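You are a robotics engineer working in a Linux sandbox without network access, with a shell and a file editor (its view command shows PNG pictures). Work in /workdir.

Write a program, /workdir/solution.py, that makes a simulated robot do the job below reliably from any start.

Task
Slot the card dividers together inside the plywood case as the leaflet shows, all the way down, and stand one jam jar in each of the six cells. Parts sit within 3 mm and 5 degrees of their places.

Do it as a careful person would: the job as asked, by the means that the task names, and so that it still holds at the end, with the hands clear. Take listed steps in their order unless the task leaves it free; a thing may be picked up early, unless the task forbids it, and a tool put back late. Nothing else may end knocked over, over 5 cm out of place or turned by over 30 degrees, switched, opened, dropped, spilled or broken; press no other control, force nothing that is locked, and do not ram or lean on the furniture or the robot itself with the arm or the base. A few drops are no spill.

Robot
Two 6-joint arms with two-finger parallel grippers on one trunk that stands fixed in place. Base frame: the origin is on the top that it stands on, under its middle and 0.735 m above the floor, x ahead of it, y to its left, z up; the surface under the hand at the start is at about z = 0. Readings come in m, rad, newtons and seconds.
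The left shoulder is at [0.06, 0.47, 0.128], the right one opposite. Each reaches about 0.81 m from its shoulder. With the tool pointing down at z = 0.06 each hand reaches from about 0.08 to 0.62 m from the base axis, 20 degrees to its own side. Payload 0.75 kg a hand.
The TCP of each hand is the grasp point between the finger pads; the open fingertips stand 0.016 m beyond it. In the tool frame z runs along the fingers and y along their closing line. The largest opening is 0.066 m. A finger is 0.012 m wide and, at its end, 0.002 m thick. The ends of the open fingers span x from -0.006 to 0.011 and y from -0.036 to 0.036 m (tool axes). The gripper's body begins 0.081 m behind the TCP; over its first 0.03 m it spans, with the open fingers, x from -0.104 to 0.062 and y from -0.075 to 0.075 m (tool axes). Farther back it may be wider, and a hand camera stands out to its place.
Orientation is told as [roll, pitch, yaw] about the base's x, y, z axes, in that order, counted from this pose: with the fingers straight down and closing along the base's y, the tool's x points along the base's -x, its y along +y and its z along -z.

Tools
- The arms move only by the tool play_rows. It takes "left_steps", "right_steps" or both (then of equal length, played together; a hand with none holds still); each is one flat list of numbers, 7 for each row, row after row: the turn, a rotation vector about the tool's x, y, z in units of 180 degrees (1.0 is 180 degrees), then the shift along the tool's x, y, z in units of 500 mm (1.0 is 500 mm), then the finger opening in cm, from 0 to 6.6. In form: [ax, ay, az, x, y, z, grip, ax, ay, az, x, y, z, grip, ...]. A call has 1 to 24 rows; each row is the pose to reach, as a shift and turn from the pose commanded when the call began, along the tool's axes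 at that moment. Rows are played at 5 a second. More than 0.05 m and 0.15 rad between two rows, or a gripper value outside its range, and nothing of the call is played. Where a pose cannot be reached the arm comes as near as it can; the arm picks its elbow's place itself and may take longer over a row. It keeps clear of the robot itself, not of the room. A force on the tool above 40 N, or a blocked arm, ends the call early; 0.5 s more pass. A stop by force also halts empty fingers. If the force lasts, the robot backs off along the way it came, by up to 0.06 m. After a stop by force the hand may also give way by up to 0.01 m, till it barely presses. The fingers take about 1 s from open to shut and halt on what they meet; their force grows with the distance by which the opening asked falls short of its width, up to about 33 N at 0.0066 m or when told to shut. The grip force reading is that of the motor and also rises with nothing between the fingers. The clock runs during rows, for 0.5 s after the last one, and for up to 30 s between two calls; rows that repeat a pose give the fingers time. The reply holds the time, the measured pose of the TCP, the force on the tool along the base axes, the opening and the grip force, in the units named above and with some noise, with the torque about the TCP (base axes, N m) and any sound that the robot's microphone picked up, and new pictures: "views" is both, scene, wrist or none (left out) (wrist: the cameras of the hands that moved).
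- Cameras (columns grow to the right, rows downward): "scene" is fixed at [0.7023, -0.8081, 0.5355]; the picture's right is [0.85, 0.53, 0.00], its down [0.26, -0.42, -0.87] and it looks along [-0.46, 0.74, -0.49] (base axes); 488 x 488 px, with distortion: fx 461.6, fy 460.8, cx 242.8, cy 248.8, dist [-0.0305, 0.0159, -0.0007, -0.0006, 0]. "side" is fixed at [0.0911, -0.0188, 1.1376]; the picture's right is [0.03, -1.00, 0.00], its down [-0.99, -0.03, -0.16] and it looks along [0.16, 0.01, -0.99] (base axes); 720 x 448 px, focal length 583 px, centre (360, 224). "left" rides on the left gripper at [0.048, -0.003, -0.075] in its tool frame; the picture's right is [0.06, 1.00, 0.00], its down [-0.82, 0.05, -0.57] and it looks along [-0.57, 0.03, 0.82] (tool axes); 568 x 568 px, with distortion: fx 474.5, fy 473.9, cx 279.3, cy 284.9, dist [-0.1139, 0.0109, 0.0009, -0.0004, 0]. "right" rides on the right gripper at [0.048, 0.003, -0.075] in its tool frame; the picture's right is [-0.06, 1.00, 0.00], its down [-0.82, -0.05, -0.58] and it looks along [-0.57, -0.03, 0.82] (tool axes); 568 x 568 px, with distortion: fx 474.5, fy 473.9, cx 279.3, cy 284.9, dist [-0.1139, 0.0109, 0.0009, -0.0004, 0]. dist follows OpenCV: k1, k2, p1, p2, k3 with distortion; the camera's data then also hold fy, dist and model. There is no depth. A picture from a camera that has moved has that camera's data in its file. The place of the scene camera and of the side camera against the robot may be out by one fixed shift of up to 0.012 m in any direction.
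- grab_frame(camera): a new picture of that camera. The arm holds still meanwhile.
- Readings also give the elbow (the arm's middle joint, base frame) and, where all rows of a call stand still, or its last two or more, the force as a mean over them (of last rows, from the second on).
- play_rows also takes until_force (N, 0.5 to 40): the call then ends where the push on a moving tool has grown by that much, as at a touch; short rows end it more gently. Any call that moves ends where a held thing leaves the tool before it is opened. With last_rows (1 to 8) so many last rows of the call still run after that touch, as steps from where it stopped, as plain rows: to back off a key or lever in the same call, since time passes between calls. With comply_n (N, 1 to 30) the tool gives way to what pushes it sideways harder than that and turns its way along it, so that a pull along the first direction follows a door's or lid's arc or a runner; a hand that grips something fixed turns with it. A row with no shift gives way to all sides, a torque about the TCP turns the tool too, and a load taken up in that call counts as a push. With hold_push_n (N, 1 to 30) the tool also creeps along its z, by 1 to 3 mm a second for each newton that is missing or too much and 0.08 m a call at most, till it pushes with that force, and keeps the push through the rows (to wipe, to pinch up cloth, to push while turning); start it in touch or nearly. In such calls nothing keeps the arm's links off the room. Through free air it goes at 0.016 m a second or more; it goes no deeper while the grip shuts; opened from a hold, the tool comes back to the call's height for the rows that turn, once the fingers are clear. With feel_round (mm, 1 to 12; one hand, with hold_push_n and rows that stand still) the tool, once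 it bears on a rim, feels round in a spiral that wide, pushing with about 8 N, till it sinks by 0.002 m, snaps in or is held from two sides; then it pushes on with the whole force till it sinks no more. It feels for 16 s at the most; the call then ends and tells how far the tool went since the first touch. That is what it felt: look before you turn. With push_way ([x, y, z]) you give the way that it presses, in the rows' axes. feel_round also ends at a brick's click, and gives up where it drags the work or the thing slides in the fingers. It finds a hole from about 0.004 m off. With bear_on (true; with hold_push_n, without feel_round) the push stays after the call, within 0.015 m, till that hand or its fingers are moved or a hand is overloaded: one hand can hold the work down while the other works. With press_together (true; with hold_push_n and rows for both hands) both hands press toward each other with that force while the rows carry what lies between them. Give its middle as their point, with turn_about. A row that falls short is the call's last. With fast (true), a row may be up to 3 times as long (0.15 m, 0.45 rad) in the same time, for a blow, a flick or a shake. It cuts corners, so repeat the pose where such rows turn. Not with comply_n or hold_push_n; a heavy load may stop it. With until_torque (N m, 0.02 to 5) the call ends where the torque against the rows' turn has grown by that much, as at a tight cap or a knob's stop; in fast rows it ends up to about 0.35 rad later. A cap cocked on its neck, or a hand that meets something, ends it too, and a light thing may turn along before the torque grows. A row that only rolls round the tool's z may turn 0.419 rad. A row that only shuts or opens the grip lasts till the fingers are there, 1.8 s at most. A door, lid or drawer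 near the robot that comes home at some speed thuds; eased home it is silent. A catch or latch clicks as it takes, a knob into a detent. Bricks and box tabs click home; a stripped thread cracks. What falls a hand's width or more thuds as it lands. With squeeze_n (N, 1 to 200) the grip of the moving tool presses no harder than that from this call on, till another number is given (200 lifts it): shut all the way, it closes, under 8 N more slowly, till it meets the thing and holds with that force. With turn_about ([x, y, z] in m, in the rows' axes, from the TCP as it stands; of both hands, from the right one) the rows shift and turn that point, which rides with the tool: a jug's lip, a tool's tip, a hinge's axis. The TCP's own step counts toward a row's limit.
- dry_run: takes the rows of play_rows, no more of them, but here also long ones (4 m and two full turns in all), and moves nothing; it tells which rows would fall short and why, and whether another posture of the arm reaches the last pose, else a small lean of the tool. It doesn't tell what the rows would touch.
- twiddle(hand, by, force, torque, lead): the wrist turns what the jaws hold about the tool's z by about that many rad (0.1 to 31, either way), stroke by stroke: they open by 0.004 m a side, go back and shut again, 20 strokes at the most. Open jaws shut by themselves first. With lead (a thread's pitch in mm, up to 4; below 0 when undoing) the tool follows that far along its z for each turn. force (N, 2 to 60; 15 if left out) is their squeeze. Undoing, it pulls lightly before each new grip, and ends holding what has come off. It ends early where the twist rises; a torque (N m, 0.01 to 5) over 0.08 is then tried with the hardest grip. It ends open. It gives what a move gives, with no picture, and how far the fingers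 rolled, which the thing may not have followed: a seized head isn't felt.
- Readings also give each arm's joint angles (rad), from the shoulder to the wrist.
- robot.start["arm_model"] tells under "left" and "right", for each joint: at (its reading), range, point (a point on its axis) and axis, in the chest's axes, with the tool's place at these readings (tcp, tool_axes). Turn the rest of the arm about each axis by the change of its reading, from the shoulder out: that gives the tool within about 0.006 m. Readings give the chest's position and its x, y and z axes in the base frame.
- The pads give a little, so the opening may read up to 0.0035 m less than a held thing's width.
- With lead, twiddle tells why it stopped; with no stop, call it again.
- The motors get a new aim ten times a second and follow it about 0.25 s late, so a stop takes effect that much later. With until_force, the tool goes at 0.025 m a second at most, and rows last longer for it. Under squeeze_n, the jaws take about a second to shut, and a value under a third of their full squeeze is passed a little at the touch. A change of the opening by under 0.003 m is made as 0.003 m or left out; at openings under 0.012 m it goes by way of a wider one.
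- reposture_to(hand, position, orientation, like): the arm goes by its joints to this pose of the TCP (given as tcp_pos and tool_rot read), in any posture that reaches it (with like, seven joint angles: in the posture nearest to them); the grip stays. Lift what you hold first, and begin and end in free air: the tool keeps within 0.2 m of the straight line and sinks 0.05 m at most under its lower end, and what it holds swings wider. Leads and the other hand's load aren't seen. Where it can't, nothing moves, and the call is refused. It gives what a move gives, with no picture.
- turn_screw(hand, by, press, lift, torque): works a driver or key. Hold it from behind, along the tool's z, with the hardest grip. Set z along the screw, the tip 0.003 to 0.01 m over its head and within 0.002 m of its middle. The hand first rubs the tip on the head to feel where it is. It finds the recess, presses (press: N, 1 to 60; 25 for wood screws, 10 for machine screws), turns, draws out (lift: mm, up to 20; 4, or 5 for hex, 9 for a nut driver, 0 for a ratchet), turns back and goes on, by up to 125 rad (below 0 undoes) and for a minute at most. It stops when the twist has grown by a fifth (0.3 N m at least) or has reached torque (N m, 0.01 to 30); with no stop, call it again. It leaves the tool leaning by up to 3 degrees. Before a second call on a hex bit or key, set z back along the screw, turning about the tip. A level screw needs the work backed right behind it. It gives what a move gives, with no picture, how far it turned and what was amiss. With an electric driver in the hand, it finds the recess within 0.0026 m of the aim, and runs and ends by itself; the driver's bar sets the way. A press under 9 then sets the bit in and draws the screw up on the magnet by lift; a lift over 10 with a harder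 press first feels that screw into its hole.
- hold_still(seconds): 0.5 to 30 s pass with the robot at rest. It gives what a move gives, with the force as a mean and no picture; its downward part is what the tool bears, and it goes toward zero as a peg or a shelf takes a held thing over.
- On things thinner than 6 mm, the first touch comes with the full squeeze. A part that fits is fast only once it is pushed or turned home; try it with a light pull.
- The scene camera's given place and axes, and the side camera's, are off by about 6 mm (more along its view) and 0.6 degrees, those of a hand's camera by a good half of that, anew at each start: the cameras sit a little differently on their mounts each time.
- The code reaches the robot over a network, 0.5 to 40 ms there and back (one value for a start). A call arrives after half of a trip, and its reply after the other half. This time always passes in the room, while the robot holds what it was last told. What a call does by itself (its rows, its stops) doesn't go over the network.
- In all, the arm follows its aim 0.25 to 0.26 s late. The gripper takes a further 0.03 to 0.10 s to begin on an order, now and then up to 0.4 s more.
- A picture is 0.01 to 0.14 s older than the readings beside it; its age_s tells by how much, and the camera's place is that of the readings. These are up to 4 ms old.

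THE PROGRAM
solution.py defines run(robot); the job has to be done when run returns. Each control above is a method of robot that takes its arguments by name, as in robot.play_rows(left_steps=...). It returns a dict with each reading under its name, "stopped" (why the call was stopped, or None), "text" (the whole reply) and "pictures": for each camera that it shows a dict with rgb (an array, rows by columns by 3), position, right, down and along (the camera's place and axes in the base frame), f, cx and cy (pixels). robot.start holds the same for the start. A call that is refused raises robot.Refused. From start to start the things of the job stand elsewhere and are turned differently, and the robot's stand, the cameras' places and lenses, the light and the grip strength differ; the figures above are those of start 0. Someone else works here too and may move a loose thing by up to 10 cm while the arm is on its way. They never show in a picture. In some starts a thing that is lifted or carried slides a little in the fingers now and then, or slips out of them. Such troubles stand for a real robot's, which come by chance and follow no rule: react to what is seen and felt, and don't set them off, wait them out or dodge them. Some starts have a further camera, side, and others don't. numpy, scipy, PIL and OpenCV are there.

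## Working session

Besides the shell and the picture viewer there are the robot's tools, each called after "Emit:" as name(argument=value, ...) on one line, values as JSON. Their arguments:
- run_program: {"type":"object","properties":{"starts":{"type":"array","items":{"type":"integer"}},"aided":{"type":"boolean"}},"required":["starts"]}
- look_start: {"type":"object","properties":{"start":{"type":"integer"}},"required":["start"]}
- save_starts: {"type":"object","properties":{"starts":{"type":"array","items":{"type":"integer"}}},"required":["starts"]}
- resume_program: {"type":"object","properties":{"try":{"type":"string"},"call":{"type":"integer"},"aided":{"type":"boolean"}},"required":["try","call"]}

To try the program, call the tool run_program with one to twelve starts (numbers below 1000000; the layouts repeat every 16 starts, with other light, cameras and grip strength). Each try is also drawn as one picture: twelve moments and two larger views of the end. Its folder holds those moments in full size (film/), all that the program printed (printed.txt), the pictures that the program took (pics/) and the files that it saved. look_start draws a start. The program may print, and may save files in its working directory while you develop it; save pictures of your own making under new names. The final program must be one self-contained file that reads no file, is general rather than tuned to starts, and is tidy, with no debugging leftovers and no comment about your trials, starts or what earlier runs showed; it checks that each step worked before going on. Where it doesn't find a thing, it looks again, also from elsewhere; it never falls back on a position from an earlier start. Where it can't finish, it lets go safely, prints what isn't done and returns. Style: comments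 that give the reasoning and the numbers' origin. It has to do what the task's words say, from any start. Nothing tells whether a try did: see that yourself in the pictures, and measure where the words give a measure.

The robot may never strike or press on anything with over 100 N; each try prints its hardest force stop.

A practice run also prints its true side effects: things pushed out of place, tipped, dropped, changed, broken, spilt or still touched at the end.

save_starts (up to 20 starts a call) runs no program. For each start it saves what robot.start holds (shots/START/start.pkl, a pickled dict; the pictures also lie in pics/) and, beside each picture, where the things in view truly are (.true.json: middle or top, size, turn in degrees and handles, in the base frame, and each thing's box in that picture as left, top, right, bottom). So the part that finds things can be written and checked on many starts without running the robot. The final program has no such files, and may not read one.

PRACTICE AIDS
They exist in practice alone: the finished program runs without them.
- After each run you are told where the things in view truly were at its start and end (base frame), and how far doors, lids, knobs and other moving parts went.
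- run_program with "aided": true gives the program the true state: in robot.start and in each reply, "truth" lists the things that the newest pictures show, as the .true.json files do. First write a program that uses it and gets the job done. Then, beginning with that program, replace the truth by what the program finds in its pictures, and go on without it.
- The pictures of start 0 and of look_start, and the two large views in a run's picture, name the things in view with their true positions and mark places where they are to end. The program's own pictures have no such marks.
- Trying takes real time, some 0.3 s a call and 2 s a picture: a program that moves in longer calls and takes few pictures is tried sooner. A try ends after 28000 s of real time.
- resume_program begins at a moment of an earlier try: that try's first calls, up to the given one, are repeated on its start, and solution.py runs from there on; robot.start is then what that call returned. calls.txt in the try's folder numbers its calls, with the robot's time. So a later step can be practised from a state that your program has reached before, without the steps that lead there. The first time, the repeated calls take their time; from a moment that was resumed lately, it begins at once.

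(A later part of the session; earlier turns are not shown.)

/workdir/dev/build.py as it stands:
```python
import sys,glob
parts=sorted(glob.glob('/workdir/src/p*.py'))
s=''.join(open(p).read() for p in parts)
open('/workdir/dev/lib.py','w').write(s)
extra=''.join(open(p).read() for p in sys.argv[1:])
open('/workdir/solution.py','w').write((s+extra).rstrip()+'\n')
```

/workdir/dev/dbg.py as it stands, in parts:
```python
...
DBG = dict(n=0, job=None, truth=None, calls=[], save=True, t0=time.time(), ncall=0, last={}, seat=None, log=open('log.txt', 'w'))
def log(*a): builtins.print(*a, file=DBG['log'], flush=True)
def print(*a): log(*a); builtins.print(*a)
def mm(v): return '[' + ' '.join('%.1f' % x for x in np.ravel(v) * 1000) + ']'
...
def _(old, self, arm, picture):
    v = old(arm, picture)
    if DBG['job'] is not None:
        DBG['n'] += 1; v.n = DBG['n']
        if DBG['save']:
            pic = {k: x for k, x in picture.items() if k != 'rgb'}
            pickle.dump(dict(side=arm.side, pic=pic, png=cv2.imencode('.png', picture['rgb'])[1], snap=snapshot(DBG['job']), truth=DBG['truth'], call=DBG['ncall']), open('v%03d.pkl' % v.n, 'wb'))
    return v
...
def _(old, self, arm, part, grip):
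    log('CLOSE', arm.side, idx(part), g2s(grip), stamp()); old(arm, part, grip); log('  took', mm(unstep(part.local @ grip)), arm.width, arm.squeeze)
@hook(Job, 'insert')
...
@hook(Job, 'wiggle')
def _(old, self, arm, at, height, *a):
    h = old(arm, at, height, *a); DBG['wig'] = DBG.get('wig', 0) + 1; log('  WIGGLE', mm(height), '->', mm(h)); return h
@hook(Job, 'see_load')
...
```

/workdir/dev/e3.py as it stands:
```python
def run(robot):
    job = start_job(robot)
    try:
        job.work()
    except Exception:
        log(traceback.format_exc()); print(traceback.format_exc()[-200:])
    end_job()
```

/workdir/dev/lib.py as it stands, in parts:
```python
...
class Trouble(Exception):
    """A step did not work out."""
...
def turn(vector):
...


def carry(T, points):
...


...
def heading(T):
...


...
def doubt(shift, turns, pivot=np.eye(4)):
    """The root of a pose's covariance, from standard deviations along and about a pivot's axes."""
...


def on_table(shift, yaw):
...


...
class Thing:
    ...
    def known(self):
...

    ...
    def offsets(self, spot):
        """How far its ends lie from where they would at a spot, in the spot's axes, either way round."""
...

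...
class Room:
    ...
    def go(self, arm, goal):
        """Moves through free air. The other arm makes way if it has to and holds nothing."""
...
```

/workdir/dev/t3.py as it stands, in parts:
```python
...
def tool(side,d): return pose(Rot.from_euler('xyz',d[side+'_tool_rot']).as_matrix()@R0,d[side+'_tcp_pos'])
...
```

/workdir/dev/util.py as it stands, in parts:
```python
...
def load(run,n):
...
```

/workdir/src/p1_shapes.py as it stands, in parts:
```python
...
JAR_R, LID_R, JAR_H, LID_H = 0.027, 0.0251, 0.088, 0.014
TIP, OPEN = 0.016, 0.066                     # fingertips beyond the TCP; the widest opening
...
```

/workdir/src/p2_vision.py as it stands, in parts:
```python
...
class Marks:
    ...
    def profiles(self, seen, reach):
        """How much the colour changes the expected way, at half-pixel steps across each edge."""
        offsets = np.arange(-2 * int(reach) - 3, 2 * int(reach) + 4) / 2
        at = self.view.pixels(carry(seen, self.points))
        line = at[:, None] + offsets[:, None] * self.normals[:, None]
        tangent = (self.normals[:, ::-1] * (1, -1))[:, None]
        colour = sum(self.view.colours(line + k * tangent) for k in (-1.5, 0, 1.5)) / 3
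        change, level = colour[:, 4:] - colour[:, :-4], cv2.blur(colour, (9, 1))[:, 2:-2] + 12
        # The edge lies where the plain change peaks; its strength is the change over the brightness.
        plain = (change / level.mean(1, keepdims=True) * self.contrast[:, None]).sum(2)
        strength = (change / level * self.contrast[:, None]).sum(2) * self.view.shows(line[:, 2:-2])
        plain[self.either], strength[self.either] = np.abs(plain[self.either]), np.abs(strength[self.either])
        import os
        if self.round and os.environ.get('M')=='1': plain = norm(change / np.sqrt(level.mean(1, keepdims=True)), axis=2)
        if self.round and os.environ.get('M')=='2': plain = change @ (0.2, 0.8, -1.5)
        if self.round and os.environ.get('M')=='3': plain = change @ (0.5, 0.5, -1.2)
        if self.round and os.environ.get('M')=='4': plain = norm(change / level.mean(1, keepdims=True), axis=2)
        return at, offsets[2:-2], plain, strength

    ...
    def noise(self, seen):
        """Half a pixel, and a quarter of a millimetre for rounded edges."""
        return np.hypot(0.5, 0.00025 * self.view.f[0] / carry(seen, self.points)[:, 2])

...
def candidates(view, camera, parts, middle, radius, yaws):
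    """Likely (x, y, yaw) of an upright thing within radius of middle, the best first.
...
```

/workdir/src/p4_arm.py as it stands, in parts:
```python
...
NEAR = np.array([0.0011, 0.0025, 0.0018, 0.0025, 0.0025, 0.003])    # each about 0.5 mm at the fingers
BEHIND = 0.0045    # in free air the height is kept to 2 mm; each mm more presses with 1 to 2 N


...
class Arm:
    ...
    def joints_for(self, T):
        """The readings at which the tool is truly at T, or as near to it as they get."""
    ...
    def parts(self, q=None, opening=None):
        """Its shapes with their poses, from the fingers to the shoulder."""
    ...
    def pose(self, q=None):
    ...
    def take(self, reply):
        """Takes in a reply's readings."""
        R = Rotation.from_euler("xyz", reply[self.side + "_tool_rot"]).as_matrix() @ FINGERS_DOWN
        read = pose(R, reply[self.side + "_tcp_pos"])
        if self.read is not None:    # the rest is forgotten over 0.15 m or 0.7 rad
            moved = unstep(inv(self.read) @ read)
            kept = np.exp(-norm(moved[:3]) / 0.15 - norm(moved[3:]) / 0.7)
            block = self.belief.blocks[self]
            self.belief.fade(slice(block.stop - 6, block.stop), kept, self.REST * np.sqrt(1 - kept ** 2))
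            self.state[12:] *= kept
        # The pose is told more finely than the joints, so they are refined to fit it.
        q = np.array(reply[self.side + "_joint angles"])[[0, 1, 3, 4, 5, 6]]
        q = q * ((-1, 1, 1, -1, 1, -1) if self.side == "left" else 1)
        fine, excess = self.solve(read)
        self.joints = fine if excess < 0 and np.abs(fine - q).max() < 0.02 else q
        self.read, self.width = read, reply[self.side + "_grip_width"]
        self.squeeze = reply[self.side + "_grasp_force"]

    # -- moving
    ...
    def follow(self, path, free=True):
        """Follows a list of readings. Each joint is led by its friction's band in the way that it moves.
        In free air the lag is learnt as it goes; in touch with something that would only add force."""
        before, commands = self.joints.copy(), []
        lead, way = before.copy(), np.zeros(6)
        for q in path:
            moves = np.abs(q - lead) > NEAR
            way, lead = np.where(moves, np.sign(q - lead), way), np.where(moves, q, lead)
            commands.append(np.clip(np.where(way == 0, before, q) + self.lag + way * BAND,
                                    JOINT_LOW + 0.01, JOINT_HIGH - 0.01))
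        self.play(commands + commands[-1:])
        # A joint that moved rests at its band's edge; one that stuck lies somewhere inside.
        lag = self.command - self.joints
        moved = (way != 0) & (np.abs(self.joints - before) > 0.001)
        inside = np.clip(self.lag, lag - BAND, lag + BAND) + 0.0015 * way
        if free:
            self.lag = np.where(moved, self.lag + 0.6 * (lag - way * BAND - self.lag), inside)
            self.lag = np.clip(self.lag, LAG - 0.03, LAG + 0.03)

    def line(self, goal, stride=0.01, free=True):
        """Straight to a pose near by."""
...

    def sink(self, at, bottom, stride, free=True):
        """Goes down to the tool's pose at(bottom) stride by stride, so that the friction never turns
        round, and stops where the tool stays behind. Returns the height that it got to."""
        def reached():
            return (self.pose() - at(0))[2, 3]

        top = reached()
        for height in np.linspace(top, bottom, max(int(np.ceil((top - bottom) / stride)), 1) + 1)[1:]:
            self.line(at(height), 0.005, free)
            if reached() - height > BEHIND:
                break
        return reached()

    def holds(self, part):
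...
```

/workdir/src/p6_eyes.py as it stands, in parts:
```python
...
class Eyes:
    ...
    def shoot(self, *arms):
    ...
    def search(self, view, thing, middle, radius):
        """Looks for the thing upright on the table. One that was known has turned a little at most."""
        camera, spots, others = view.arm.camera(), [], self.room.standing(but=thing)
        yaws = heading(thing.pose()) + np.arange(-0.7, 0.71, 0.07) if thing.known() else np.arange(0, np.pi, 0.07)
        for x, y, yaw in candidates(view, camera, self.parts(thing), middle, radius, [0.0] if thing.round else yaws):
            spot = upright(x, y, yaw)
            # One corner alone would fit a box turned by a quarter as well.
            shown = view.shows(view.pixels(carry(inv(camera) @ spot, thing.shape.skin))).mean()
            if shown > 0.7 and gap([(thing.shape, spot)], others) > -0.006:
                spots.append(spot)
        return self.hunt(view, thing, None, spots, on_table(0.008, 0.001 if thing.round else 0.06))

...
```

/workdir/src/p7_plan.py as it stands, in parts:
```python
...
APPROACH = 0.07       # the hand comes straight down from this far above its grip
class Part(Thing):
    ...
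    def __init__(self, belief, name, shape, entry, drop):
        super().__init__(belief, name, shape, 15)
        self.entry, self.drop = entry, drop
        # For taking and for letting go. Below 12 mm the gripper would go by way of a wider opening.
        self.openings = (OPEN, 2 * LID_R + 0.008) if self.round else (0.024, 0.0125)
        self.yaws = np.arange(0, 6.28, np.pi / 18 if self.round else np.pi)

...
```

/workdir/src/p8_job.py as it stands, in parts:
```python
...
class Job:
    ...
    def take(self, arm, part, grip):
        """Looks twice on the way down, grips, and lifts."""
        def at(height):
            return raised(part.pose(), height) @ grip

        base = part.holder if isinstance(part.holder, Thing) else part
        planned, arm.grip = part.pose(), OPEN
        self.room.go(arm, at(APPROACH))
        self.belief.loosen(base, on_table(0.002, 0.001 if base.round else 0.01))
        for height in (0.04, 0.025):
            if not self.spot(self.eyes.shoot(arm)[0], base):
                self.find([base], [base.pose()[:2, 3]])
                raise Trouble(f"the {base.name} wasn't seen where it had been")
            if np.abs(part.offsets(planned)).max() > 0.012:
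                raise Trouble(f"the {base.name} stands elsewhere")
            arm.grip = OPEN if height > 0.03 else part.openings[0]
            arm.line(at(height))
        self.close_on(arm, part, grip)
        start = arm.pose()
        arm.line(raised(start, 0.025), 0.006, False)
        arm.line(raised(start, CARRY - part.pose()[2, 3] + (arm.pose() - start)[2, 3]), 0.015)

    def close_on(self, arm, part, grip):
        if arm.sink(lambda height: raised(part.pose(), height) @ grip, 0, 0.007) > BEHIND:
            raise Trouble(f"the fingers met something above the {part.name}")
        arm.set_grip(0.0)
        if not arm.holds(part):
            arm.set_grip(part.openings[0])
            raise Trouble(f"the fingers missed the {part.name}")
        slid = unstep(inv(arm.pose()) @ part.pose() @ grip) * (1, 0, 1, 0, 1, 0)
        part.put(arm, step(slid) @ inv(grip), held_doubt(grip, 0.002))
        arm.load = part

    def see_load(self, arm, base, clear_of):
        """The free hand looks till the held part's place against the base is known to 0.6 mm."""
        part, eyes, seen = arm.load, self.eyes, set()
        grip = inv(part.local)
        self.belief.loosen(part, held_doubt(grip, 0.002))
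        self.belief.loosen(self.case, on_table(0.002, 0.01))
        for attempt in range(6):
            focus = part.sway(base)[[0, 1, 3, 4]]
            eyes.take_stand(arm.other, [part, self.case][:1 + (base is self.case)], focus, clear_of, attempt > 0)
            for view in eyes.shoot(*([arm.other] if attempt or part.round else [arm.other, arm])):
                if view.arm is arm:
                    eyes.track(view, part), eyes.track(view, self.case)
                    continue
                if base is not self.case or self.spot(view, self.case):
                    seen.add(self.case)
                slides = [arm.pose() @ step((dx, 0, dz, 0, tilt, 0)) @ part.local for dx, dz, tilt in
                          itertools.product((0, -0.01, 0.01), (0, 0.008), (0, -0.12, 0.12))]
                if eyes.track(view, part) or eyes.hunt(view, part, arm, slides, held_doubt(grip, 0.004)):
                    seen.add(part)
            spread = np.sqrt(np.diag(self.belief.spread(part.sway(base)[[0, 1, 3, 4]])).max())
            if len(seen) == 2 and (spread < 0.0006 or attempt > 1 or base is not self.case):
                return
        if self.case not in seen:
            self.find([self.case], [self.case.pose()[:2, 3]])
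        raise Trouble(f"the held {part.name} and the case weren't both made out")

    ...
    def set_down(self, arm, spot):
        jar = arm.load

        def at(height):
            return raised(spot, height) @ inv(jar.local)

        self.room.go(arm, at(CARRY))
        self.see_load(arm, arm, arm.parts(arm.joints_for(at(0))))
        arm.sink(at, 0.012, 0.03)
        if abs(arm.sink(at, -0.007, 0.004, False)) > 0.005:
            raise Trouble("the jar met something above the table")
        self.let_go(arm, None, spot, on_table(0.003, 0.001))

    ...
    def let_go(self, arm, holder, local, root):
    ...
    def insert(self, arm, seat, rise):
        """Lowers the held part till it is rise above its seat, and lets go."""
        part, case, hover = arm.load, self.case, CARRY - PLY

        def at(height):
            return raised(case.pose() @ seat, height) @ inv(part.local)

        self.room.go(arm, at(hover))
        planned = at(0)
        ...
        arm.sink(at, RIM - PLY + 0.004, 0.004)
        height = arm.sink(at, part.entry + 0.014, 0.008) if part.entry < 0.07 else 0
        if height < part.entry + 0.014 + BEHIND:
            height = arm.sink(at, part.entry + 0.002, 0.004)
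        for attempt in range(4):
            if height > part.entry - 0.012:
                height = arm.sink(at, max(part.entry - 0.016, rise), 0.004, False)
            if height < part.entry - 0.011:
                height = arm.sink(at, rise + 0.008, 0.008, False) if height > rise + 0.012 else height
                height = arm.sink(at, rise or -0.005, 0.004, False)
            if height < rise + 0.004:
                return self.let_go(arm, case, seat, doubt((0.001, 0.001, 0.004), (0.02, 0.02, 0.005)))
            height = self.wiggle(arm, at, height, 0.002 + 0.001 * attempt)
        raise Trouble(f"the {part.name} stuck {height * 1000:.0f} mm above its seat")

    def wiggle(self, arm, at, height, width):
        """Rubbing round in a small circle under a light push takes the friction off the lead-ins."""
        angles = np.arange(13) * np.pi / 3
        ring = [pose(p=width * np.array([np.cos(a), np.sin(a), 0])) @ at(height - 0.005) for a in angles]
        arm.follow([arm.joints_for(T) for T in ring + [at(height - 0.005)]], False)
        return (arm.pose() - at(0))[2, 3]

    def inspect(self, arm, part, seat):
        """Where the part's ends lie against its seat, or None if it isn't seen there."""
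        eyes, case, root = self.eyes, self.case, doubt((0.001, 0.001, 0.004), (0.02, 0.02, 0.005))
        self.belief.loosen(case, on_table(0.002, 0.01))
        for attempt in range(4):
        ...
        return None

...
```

```bash
cd /workdir; sed -i 's/plain = change @ (0.2, 0.8, -1.5)/plain = change @ (0.2, 0.8, -1.5) * np.sign(self.contrast @ (0.2, 0.8, -1.))[:,None]/; s/plain = change @ (0.5, 0.5, -1.2)/plain = change @ (0.5, 0.5, -1.1) * np.sign(self.contrast @ (0.2, 0.8, -1.))[:,None]/' src/p2_vision.py
python3 dev/build.py dev/dbg.py dev/e3.py; cd dev; (M=0 python3 t22.py 007_start8 007_start3 > /tmp/a.txt &  M=2 python3 t22.py 007_start8 007_start3 > /tmp/b.txt; wait; M=3 python3 t22.py 007_start8 007_start3 > /tmp/c.txt ); for f in a b c; do echo $f; head -18 /tmp/$f.txt | sed 's/res far.side.flank.lowside.near//'; done
```

```text
a
table 0 30 0.22 n 24 q [0.72 0.79 0.86]  [-0.11 -0.28 -0.05 -0.09 -0.19]
table 30 45 0 n 5 q [0.72 0.78 0.87]  [-0.01 -0.28 -0.    0.06 -0.09]
table 30 45 0.22 n 29 q [0.58 0.85 0.89]  [-0.1  -0.27 -0.07 -0.06 -0.33]
table 45 60 0 n 15 q [0.84 0.84 0.89]  [ 0.02  0.08  0.07  0.01 -0.06]
table 45 60 0.22 n 30 q [0.71 0.79 0.83]  [-0.13  0.11 -0.04 -0.35 -0.06]
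table 60 90 0 n 19 q [0.81 0.83 0.86]  [ 0.    0.07  0.03 -0.35 -0.02]
table 60 90 0.22 n 23 q [0.67 0.69 0.75]  [-0.12  0.15  0.17 -0.74 -0.14]
in 0 30 0.22 n 11 q [0.18 0.48 0.67]  [ 0.34 -0.14 -0.17 -0.05 -0.01]
in 30 45 0 n 9 q [0.63 0.66 0.73]  [ 0.02  0.23 -0.33 -0.24  0.03]
in 30 45 0.22 n 94 q [0.32 0.46 0.65]  [ 0.12 -0.05 -0.21 -0.23  0.05]
in 45 60 0 n 32 q [0.55 0.63 0.78]  [-0.03  0.06 -0.32 -0.07 -0.01]
in 45 60 0.22 n 66 q [0.35 0.46 0.63]  [ 0.1   0.18 -0.36 -0.28  0.13]
in 60 90 0 n 12 q [0.65 0.72 0.8 ]  [ 0.06  0.07 -0.17 -0.35  0.12]
in 60 90 0.22 n 15 q [0.13 0.24 0.48]  [-0.04  0.72 -0.39 -0.37 -0.12]
held 0 30 0 n 2 q [0.78 0.79 0.81]  [ 0.03  0.2  -0.   -0.16  0.04]
held 0 30 0.22 n 23 q [0.47 0.58 0.79]  [ 0.03 -0.18  0.03 -0.03 -0.09]
held 30 45 0.22 n 7 q [0.74 0.76 0.8 ]  [-0.18 -0.14  0.01  0.02 -0.24]
held 45 60 0.22 n 3 q [0.8 0.8 0.8]  [-0.15 -0.14  0.05 -0.03 -0.11]
b
table 0 30 0.22 n 24 q [0.68 0.79 0.87]  [-0.15 -0.29 -0.01 -0.1  -0.18]
table 30 45 0 n 5 q [0.78 0.81 0.91]  [-0.01 -0.22  0.09  0.05 -0.06]
table 30 45 0.22 n 29 q [0.63 0.84 0.91]  [-0.09 -0.28  0.02  0.02 -0.37]
table 45 60 0 n 15 q [0.84 0.85 0.89]  [ 0.01  0.1   0.07 -0.01 -0.08]
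table 45 60 0.22 n 30 q [0.74 0.78 0.84]  [-0.13  0.11 -0.07 -0.45 -0.09]
table 60 90 0 n 19 q [0.74 0.77 0.81]  [ 0.02  0.06  0.01 -0.41  0.17]
table 60 90 0.22 n 23 q [0.64 0.68 0.74]  [-0.11  0.15  0.13 -0.85 -0.13]
in 0 30 0.22 n 13 q [0.22 0.5  0.6 ]  [ 0.36 -0.18 -0.11 -0.4   0.03]
in 30 45 0 n 9 q [0.66 0.71 0.75]  [-0.18  0.01 -0.25 -0.12 -0.11]
in 30 45 0.22 n 94 q [0.37 0.49 0.63]  [-0.13 -0.04 -0.31 -0.3  -0.07]
in 45 60 0 n 32 q [0.43 0.69 0.77]  [-0.16  0.07 -0.28 -0.06 -0.11]
in 45 60 0.22 n 65 q [0.26 0.38 0.61]  [-0.17  0.1  -0.47 -0.37 -0.04]
in 60 90 0 n 12 q [0.57 0.75 0.81]  [ 0.03  0.11 -0.07 -0.36  0.02]
in 60 90 0.22 n 15 q [0.09 0.22 0.52]  [ 0.03  0.27 -0.26 -0.37 -0.09]
held 0 30 0 n 2 q [0.83 0.84 0.84]  [-0.02  0.27 -0.04  0.01 -0.03]
held 0 30 0.22 n 24 q [0.47 0.58 0.78]  [ 0.07 -0.16  0.04 -0.04 -0.07]
held 30 45 0.22 n 7 q [0.67 0.71 0.84]  [-0.11 -0.05 -0.04  0.01 -0.14]
held 45 60 0.22 n 3 q [0.81 0.82 0.84]  [-0.13 -0.14  0.02 -0.08 -0.1 ]
c
table 0 30 0.22 n 24 q [0.67 0.74 0.87]  [-0.13 -0.29 -0.12 -0.04 -0.13]
table 30 45 0 n 5 q [0.72 0.78 0.89]  [ 0.01 -0.35 -0.    0.05 -0.05]
table 30 45 0.22 n 29 q [0.8  0.85 0.9 ]  [-0.09 -0.3  -0.07 -0.04 -0.22]
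table 45 60 0 n 15 q [0.8  0.82 0.89]  [ 0.03  0.07  0.05  0.02 -0.08]
table 45 60 0.22 n 30 q [0.75 0.78 0.85]  [-0.17 -0.02 -0.27 -0.48 -0.13]
table 60 90 0 n 19 q [0.81 0.82 0.86]  [-0.    0.06  0.03 -0.35 -0.05]
table 60 90 0.22 n 23 q [0.65 0.69 0.73]  [-0.13  0.02 -0.02 -0.59 -0.21]
in 0 30 0.22 n 12 q [0.22 0.43 0.52]  [-0.01 -0.05  0.05 -0.29 -0.03]
in 30 45 0 n 8 q [0.58 0.6  0.69]  [-0.18  0.15  0.08  0.03 -0.09]
in 30 45 0.22 n 93 q [0.33 0.43 0.61]  [-0.21  0.05 -0.11 -0.11 -0.07]
in 45 60 0 n 33 q [0.19 0.59 0.73]  [-0.15  0.08 -0.01  0.02 -0.09]
in 45 60 0.22 n 64 q [0.18 0.32 0.56]  [-0.28  0.06 -0.28 -0.14 -0.08]
in 60 90 0 n 12 q [0.34 0.59 0.77]  [-0.02  0.15  0.11 -0.07 -0.05]
in 60 90 0.22 n 15 q [0.09 0.17 0.37]  [-0.07  0.14 -0.1  -0.37 -0.07]
held 0 30 0 n 2 q [0.83 0.84 0.84]  [ 0.01  0.05 -0.04 -0.02 -0.03]
held 0 30 0.22 n 24 q [0.43 0.51 0.78]  [-0.02 -0.14  0.03 -0.03 -0.05]
held 30 45 0.22 n 8 q [0.56 0.71 0.81]  [-0.12  0.18 -0.12 -0.02 -0.1 ]
held 45 60 0.22 n 3 q [0.8  0.81 0.86]  [-0.22 -0.43 -0.1  -0.02 -0.14]
```

```bash
cd /workdir; python3 - <<'E'
import re
def sub(p, *pairs):
    s=open(p).read()
    for a,b in zip(pairs[::2],pairs[1::2]):
        assert s.count(a)==1,(p,a,s.count(a))
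        s=s.replace(a,b)
    open(p,'w').write(s)
p='src/p2_vision.py'; s=open(p).read()
s=''.join(l for l in s.splitlines(True) if 'os.environ' not in l and 'import os' not in l); open(p,'w').write(s)
sub(p,'''        """Half a pixel, and a quarter of a millimetre for rounded edges."""
        return np.hypot(0.5, 0.00025''','''        """Half a pixel, twice that for a lid's hue, and a quarter of a millimetre for rounded edges."""
        return np.hypot(1.0 if self.round else 0.5, 0.00025''')
sub('src/p4_arm.py',
'''BEHIND = 0.0045    # in free air the height is kept to 2 mm; each mm more presses with 1 to 2 N
''','''BORNE = 6.0    # N upward; friction alone shows as up to 4, and each mm behind the command adds about 2
''',
'''        self.squeeze = reply[self.side + "_grasp_force"]
''','''        self.borne = reply[self.side + "_force"][2] > BORNE
''',
'''        if free:
''','''        if free and not self.borne:
''',
'''    def sink(self, at, bottom, stride, free=True):''','''    def sink(self, at, bottom, stride):''',
'''round, and stops where the tool stays behind. Returns''','''round, and stops where something bears the tool. Returns''',
'''            self.line(at(height), 0.005, free)
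            if reached() - height > BEHIND:
''','''            self.line(at(height), 0.005)
            if reached() - height > (0.003 if self.borne else 0.01):
''')
sub('src/p6_eyes.py',
'''        for x, y, yaw in candidates(view, camera, self.parts(thing), middle, radius, [0.0] if thing.round else yaws):
''','''        if thing.round:
            yaws = [heading(thing.pose()) if thing.known() else 0.0]
        for x, y, yaw in candidates(view, camera, self.parts(thing), middle, radius, yaws):
''')
sub('src/p7_plan.py','(OPEN, 2 * LID_R + 0.008) if','(OPEN, 0.063) if')
sub('src/p8_job.py',
'''        base = part.holder if isinstance(part.holder, Thing) else part
        planned, arm.grip = part.pose(), OPEN
        self.room.go(arm, at(APPROACH))
''','''        def back(height):    # along the fingers, so that the part stays in view
            return at(0) @ pose(p=height / at(0)[2, 2] * Z)

        base = part.holder if part.holder and not part.round else part
        planned, arm.grip = part.pose(), OPEN
        self.room.go(arm, back(APPROACH))
''',
'''        for height in (0.04, 0.025):
''','''        for last in (False, True):
''',
'''            arm.grip = OPEN if height > 0.03 else part.openings[0]
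            arm.line(at(height))
''','''            arm.grip = part.openings[0] if last else OPEN
            arm.line(at(0.027) if last else back(0.04))
''',
''', 0, 0.007) > BEHIND:''',''', 0, 0.007) > 0.004:''',
'''            for view in eyes.shoot(*([arm.other] if attempt or part.round else [arm.other, arm])):''',
'''            for view in eyes.shoot(*([arm.other] if attempt else [arm.other, arm])):''',
'''        if abs(arm.sink(at, -0.007, 0.004, False)) > 0.005:''','''        if arm.sink(at, -0.001, 0.004) > 0.005:''',
'''        height = arm.sink(at, part.entry + 0.014, 0.008) if part.entry < 0.07 else 0
        if height < part.entry + 0.014 + BEHIND:
            height = arm.sink(at, part.entry + 0.002, 0.004)
        for attempt in range(4):
            if height > part.entry - 0.012:
                height = arm.sink(at, max(part.entry - 0.016, rise), 0.004, False)
            if height < part.entry - 0.011:
                height = arm.sink(at, rise + 0.008, 0.008, False) if height > rise + 0.012 else height
                height = arm.sink(at, rise or -0.005, 0.004, False)
            if height < rise + 0.004:
                return self.let_go(arm, case, seat, doubt((0.001, 0.001, 0.004), (0.02, 0.02, 0.005)))
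            height = self.wiggle(arm, at, height, 0.002 + 0.001 * attempt)
        raise Trouble(f"the {part.name} stuck {height * 1000:.0f} mm above its seat")
''','''        # Long strides where nothing is in the way, short ones into the lead-ins and at the end.
        legs = [(part.entry + 0.012, 0.008), (max(part.entry - 0.014, rise), 0.004), (rise + 0.007, 0.008),
                (rise or (-0.001 if part.round else -0.004), 0.004)]
        for attempt in range(4):
            for bottom, stride in legs:
                if arm.height(at) > bottom + 0.002 and arm.sink(at, bottom, stride) > bottom + 0.003 and arm.borne:
                    break
            if arm.height(at) > rise + 0.004:
                self.wiggle(arm, at, 0.002 + 0.001 * attempt)
            elif part.round and attempt < 3 and norm(part.offsets(case.pose() @ seat)[0, :2]) > 0.001:
                arm.line(at(0.006))    # friction has left it aside, and nothing in a cell centres it
            else:
                return self.let_go(arm, case, seat, part.seated)
        raise Trouble(f"the {part.name} stuck {arm.height(at) * 1000:.0f} mm above its seat")
''',
'''    def wiggle(self, arm, at, height, width):''','''    def wiggle(self, arm, at, width):''',
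'''        angles = np.arange(13) * np.pi / 3
        ring = [pose(p=width * np.array([np.cos(a), np.sin(a), 0])) @ at(height - 0.005) for a in angles]
        arm.follow([arm.joints_for(T) for T in ring + [at(height - 0.005)]], False)
        return (arm.pose() - at(0))[2, 3]
''','''        middle = at(arm.height(at) - 0.004)
        ring = [pose(p=width * turn(k * np.pi / 3 * Z) @ X) @ middle for k in range(13)]
        arm.follow([arm.joints_for(T) for T in ring + [middle]], False)
''',
'''        eyes, case, root = self.eyes, self.case, doubt((0.001, 0.001, 0.004), (0.02, 0.02, 0.005))
''','''        eyes, case, root = self.eyes, self.case, part.seated
''')
sub('src/p4_arm.py','''        def reached():
            return (self.pose() - at(0))[2, 3]

        top = reached()
''','''        top = self.height(at)
''','''            if reached() - height > (0.003''','''            if self.height(at) - height > (0.003''','''        return reached()
''','''        return self.height(at)
''','''    def sink(self''','''    def height(self, at):
        return (self.pose() - at(0))[2, 3]

    def sink(self''')
sub('src/p7_plan.py','''        self.yaws = np''','''        # Its doubt in its seat: a jar stands flat anywhere in its cell, a divider may have stuck.
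        self.seated = on_table(0.002, 0.001) if self.round else doubt((0.001, 0.001, 0.004), (0.02, 0.02, 0.005))
        self.yaws = np''')
sub('dev/dbg.py',"arm.width, arm.squeeze)","arm.width)",
"""def _(old, self, arm, at, height, *a):
    h = old(arm, at, height, *a); DBG""","""def _(old, self, arm, at, *a):
    height = arm.height(at); old(arm, at, *a); h = arm.height(at); DBG""",
"""        if DBG['save']:
""","""        for a in self.room.arms:
            if a.load and DBG['truth']:
                T = a.load.pose(); c = carry(T, a.load.shape.high * (0, 0, .5))
                ts = [t for t in DBG['truth'] if a.load.name in t['name'] and 'stand' not in t['name']]
                t = min(ts, key=lambda t: norm(t['centre'] - c), default=None)
                if t and norm(t['centre'] - c) < .06: log('  v%d truth-belief in tool' % v.n, mm((t['centre'] - c) @ a.pose()[:3, :3]), {k: x for k, x in t.items() if k not in ('name', 'centre', 'box', 'boxes')})
        if DBG['save']:
""")
E
python3 dev/build.py dev/dbg.py dev/e3.py; cd dev; python3 - <<'E'
from util import *
v=pickle.load(open('/workdir/runs/007_start8/v080.pkl','rb')); print(v['truth'])
E
(python3 t15.py 0 1 2 3 4 5 6 7 > /tmp/a.txt & python3 t15.py 8 9 10 11 12 13 14 15 > /tmp/b.txt; wait); cat /tmp/a.txt /tmp/b.txt
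```

```text
[{'name': 'plywood jar case', 'centre': [0.285, 0.114, 0.05], 'size': [0.248, 0.186, 0.099], 'yaw': 169.0, 'tilt': 0, 'foot_top_z': [0.0, 0.099]}, {'name': 'long divider', 'centre': [0.286, 0.113, 0.042], 'size': [0.228, 0.003, 0.066], 'yaw': -11.0, 'tilt': 0, 'foot_top_z': [0.009, 0.075]}, {'name': 'long divider', 'centre': [0.297, 0.174, 0.042], 'size': [0.228, 0.003, 0.066], 'yaw': -11.0, 'tilt': 0, 'foot_top_z': [0.009, 0.075]}, {'name': 'long divider', 'centre': [0.274, 0.052, 0.042], 'size': [0.228, 0.003, 0.066], 'yaw': -11.0, 'tilt': 0, 'foot_top_z': [0.009, 0.075]}, {'name': 'cross divider', 'centre': [0.194, 0.13, 0.042], 'size': [0.164, 0.003, 0.066], 'yaw': -101.0, 'tilt': 0, 'foot_top_z': [0.009, 0.075]}, {'name': 'cross divider', 'centre': [0.377, 0.095, 0.042], 'size': [0.164, 0.003, 0.066], 'yaw': -101.0, 'tilt': 0, 'foot_top_z': [0.009, 0.075]}, {'name': 'cross divider', 'centre': [0.255, 0.119, 0.042], 'size': [0.164, 0.003, 0.066], 'yaw': -101.0, 'tilt': 0, 'foot_top_z': [0.009, 0.075]}, {'name': 'cross divider', 'centre': [0.316, 0.107, 0.042], 'size': [0.164, 0.003, 0.066], 'yaw': -101.0, 'tilt': 1, 'foot_top_z': [0.009, 0.075]}, {'name': 'plum jam jar', 'centre': [0.329, -0.059, 0.044], 'size': [0.054, 0.053, 0.088], 'yaw': -75.0, 'tilt': 0, 'foot_top_z': [0.0, 0.088]}, {'name': 'plum jam jar', 'centre': [0.395, -0.29, 0.044], 'size': [0.054, 0.053, 0.088], 'yaw': -94.0, 'tilt': 0, 'foot_top_z': [0.0, 0.088]}, {'name': 'plum jam jar', 'centre': [0.145, -0.191, 0.044], 'size': [0.054, 0.053, 0.088], 'yaw': -87.0, 'tilt': 0, 'foot_top_z': [0.0, 0.088]}, {'name': 'plum jam jar', 'centre': [0.431, -0.058, 0.044], 'size': [0.054, 0.053, 0.088], 'yaw': 144.0, 'tilt': 0, 'foot_top_z': [0.0, 0.088]}, {'name': 'plum jam jar', 'centre': [0.353, 0.129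, 0.167], 'size': [0.054, 0.053, 0.088], 'yaw': 123.0, 'tilt': 1, 'foot_top_z': [0.122, 0.211]}, {'name': 'plum jam jar', 'centre': [0.264, -0.159, 0.044], 'size': [0.054, 0.053, 0.088], 'yaw': -143.0, 'tilt': 0, 'foot_top_z': [0.0, 0.088]}, {'name': 'narrow divider stand', 'centre': [0.263, 0.333, 0.012], 'size': [0.116, 0.11, 0.024], 'yaw': -95.0, 'tilt': 0, 'foot_top_z': [0.0, 0.024]}, {'name': 'leaflet', 'centre': [0.622, 0.206, 0.133], 'size': [0.42, 0.193, 0.265], 'yaw': -81.0, 'tilt': 0, 'foot_top_z': [0.0, 0.265]}]
0 34s
   L l-56/+0.28 r0 c0.6 | l-45/+0.14 r21 c0.7 | l+74/-0.14>-62/-0.00 r21 c0.7
   C l-25/+0.28 r0 c0.3 | l+24/-0.56 r6 c0.7 | l-14/+0.14 r21 c0.7 | l+59/-0.14>-60/-0.14 r21 c0.6
   J l+1/+0.42 r0 c0.4 | r+1/+0.42 r0 c0.4 | r+1/+0.14 r0 c0.5 | r+1/+0.14 r0 c0.2 | r+0/-0.00 r0 c0.0 | r+0/-0.00 r0 c0.2
1 23s
   L l-9/+0.28 r0 c0.4 | l-74/-0.14>+62/-0.00 r21 c0.7 | l+2/+0.14 r21 c0.6
   C l-28/+0.14 r0 c0.1 | l-25/+0.28 r0 c0.4 | l-16/-0.00 r21 c0.6 | l+56/-0.42 r24 c1.4
   J l+1/+0.42 r0 c0.3 | r+4/+0.42 r0 c0.3 | r+1/+0.28 r0 c0.6 | r+2/+0.28 r0 c0.4 | r+1/+0.14 r0 c0.4 | r+0/-0.00 r0 c0.3
2 31s
   L l+74/-0.14>-62/-0.00 r0 c0.2 | l-12/+0.14 r30 c1.4 | l+74/-0.14>-62/-0.00 r21 c0.7
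   C l-22/+0.42 r0 c0.0 | l-25/+0.28 r0 c0.1 | l-56/+0.42 r24 c0.9 | l-45/+0.14 r21 c0.6
   J r+3/+0.42 r0 c0.3 | r+1/+0.14 r0 c0.5 | r+1/+0.14 r0 c0.3 | r+0/-0.00 r0 c0.1 | r+0/-0.00 r0 c0.0 | r+0/-0.00 r0 c0.1
3 12s
   L l+0/-0.00 r0 c0.1 | l+0/-0.00 r21 c0.6 | l+0/-0.00 r21 c0.6
   C l+31/-0.00 r0 c0.0 | l+31/-0.00 r0 c0.0 | l+0/-0.00 r21 c0.5 | l+0/-0.00 r21 c0.6
   J l+0/-0.00 r0 c0.0 | l+0/+0.28 r0 c0.3 | r+1/+0.42 r0 c0.5 | r+3/+0.42 r0 c0.4 | r+2/+0.28 r0 c0.4 | r+1/+0.14 r0 c0.4
4 42s
   L l-59/+0.14 r0 c0.1 | l+4/+0.28 r24 c0.7 | l-74/+0.28 r24 c0.8
   C l+25/-0.28 r0 c0.4 | l+59/-0.14>-40/-0.28 r12 c0.4 | l+0/-0.00 r21 c0.7 | l+59/-0.14>-60/-0.14 r21 c0.6
   J r-0/+0.14 r0 c0.4 | r+1/+0.14 r0 c0.2 | r+0/-0.00 r0 c0.0 | r+0/-0.00 r0 c0.2 | r+0/-0.00 r0 c0.0 | r+0/-0.00 r0 c0.2
5 23s
   L l-40/+0.28 r0 c0.3 | l+2/+0.14 r21 c0.8 | l-74/-0.14>+62/-0.00 r21 c0.7
   C l-25/+0.28 r0 c0.6 | l-28/+0.14 r0 c0.1 | l+62/-0.00>-58/-0.28 r24 c1.0 | l+2/+0.14 r21 c0.6
   J l+1/+0.42 r0 c0.5 | r+4/+0.42 r0 c0.3 | r+3/+0.28 r0 c0.4 | r+3/+0.28 r0 c0.3 | r+1/+0.14 r0 c0.2 | r+0/-0.00 r0 c0.2
6 21s
   L l+0/-0.00 r0 c0.0 | l+0/-0.00 r21 c0.5 | l+2/+0.14 r21 c0.6
   C l+31/-0.00 r0 c0.1 | l-31/-0.00 r0 c0.3 | l+0/-0.00 r21 c0.6 | l+59/-0.14>-60/-0.14 r21 c0.7
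   J l+0/+0.28 r0 c0.3 | r+4/+0.42 r0 c0.4 | r+3/+0.28 r0 c0.5 | r+0/+0.14 r0 c0.4 | r+1/+0.14 r0 c0.1 | r+0/-0.00 r0 c0.1
7 12s
   L l+0/-0.00 r0 c0.1 | l+0/-0.00 r21 c0.6 | l+0/-0.00 r21 c0.6
   C l+31/-0.00 r0 c0.1 | l+31/-0.00 r0 c0.1 | l+0/-0.00 r21 c0.6 | l+2/+0.14 r21 c0.6
   J l+0/-0.00 r0 c0.0 | l+1/+0.28 r0 c0.3 | l+3/+0.56 r0 c0.4 | r+1/+0.56 r0 c0.8 | r+4/+0.42 r0 c0.3 | r+2/+0.28 r0 c0.5
8 12s
   L l+0/-0.00 r0 c0.1 | l+0/-0.00 r21 c0.6 | l+0/-0.00 r21 c0.6
   C l+31/-0.00 r0 c0.1 | l+31/-0.00 r0 c0.1 | l+0/-0.00 r21 c0.6 | l+0/-0.00 r21 c0.6
   J l+1/+0.42 r0 c0.3 | l+2/+0.42 r0 c0.3 | l+3/+0.56 r0 c0.5 | r+4/+0.42 r0 c0.7 | r+2/+0.42 r0 c0.5 | r+1/+0.42 r0 c0.4
9 25s
   L l+3/+0.14 r0 c0.6 | l+59/-0.14>-78/-0.00 r21 c0.6 | l+0/-0.00 r21 c0.6
   C l-31/-0.00 r0 c0.0 | l-31/-0.00 r0 c0.1 | l+2/+0.14 r21 c0.6 | l-29/+0.14 r21 c0.6
   J r+1/+0.14 r0 c0.3 | r+0/-0.00 r0 c0.1 | r+0/-0.00 r0 c0.0 | r+0/-0.00 r0 c0.0 | r+0/-0.00 r0 c0.1 | r+2/+0.28 r0 c0.3
10 48s
   L l-40/+0.28 r0 c0.0 | l-45/+0.14 r21 c0.7 | l-74/+0.28 r24 c0.6
   C l-22/+0.42 r0 c0.7 | l+59/-0.14>-40/-0.28 r12 c0.4 | l+0/-0.00 r21 c0.8 | l+59/-0.14>-60/-0.14 r21 c0.6
   J r+0/-0.00 r0 c0.3 | r+0/-0.00 r0 c0.0 | r+0/-0.00 r0 c0.0 | r+0/-0.00 r0 c0.2 | r+0/-0.00 r0 c0.0 | r+0/-0.00 r0 c0.1
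11 13s
   L l+0/-0.00 r0 c0.1 | l+0/-0.00 r21 c0.6 | l+2/+0.14 r21 c0.9
   C l-31/-0.00 r0 c0.1 | l+31/-0.00 r0 c0.0 | l-14/+0.14 r21 c0.8 | l+0/-0.00 r21 c0.6
   J l+1/+0.42 r0 c0.3 | r+4/+0.42 r0 c0.6 | r+3/+0.42 r0 c0.4 | r+2/+0.28 r0 c0.4 | r+1/+0.14 r0 c0.5 | r+1/+0.14 r0 c0.2
12 12s
   L l+0/-0.00 r0 c0.0 | l+0/-0.00 r21 c0.6 | l+2/+0.14 r21 c0.7
   C l+31/-0.00 r0 c0.1 | l-31/-0.00 r0 c0.1 | l+0/-0.00 r21 c0.6 | l+58/-0.28 r24 c1.2
   J l+0/-0.00 r0 c0.0 | l+2/+0.56 r0 c0.5 | r+4/+0.56 r0 c0.8 | r+3/+0.42 r0 c0.6 | r+4/+0.42 r0 c0.3 | r+2/+0.28 r0 c0.3
13 25s
   L l+6/+0.28 r0 c0.1 | l+2/+0.14 r21 c0.6 | l-76/+0.14 r21 c0.6
   C l-31/-0.00 r0 c0.2 | l+22/-0.42 r0 c0.6 | l+0/-0.00 r21 c0.6 | l+59/-0.14>-60/-0.14 r21 c0.7
   J r+4/+0.42 r0 c0.7 | r+1/+0.28 r0 c0.7 | r+3/+0.28 r0 c0.3 | r+1/+0.14 r0 c0.2 | r+0/-0.00 r0 c0.1 | r+2/+0.28 r0 c0.3
14 28s
   L l-9/+0.28 r0 c0.1 | l+2/+0.14 r21 c0.7 | l-74/+0.28 r24 c0.8
   C l-28/+0.14 r0 c0.1 | l-22/+0.42 r0 c0.6 | l+0/-0.00 r21 c0.6 | l+59/-0.14>-60/-0.14 r21 c0.6
   J l+0/+0.28 r0 c0.3 | r+2/+0.28 r0 c0.4 | r+0/+0.14 r0 c0.2 | r+0/-0.00 r0 c0.3 | r+0/-0.00 r0 c0.0 | r+0/-0.00 r0 c0.2
15 43s
   L l-53/+0.42 r0 c0.5 | l+62/-0.00>-58/-0.28 r24 c0.8 | l-58/+0.28 r24 c0.8
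   C l+59/-0.14>-40/-0.28 r12 c0.5 | l+59/-0.14>-40/-0.28 r12 c0.5 | l+59/-0.14>-60/-0.14 r21 c0.7 | l-12/+0.28 r24 c1.2
   J r+4/+0.42 r0 c0.6 | r+3/+0.28 r0 c0.4 | r+1/+0.28 r0 c0.3 | r+0/+0.14 r0 c0.1 | r+1/+0.14 r0 c0.1 | r+0/-0.00 r0 c0.1
```

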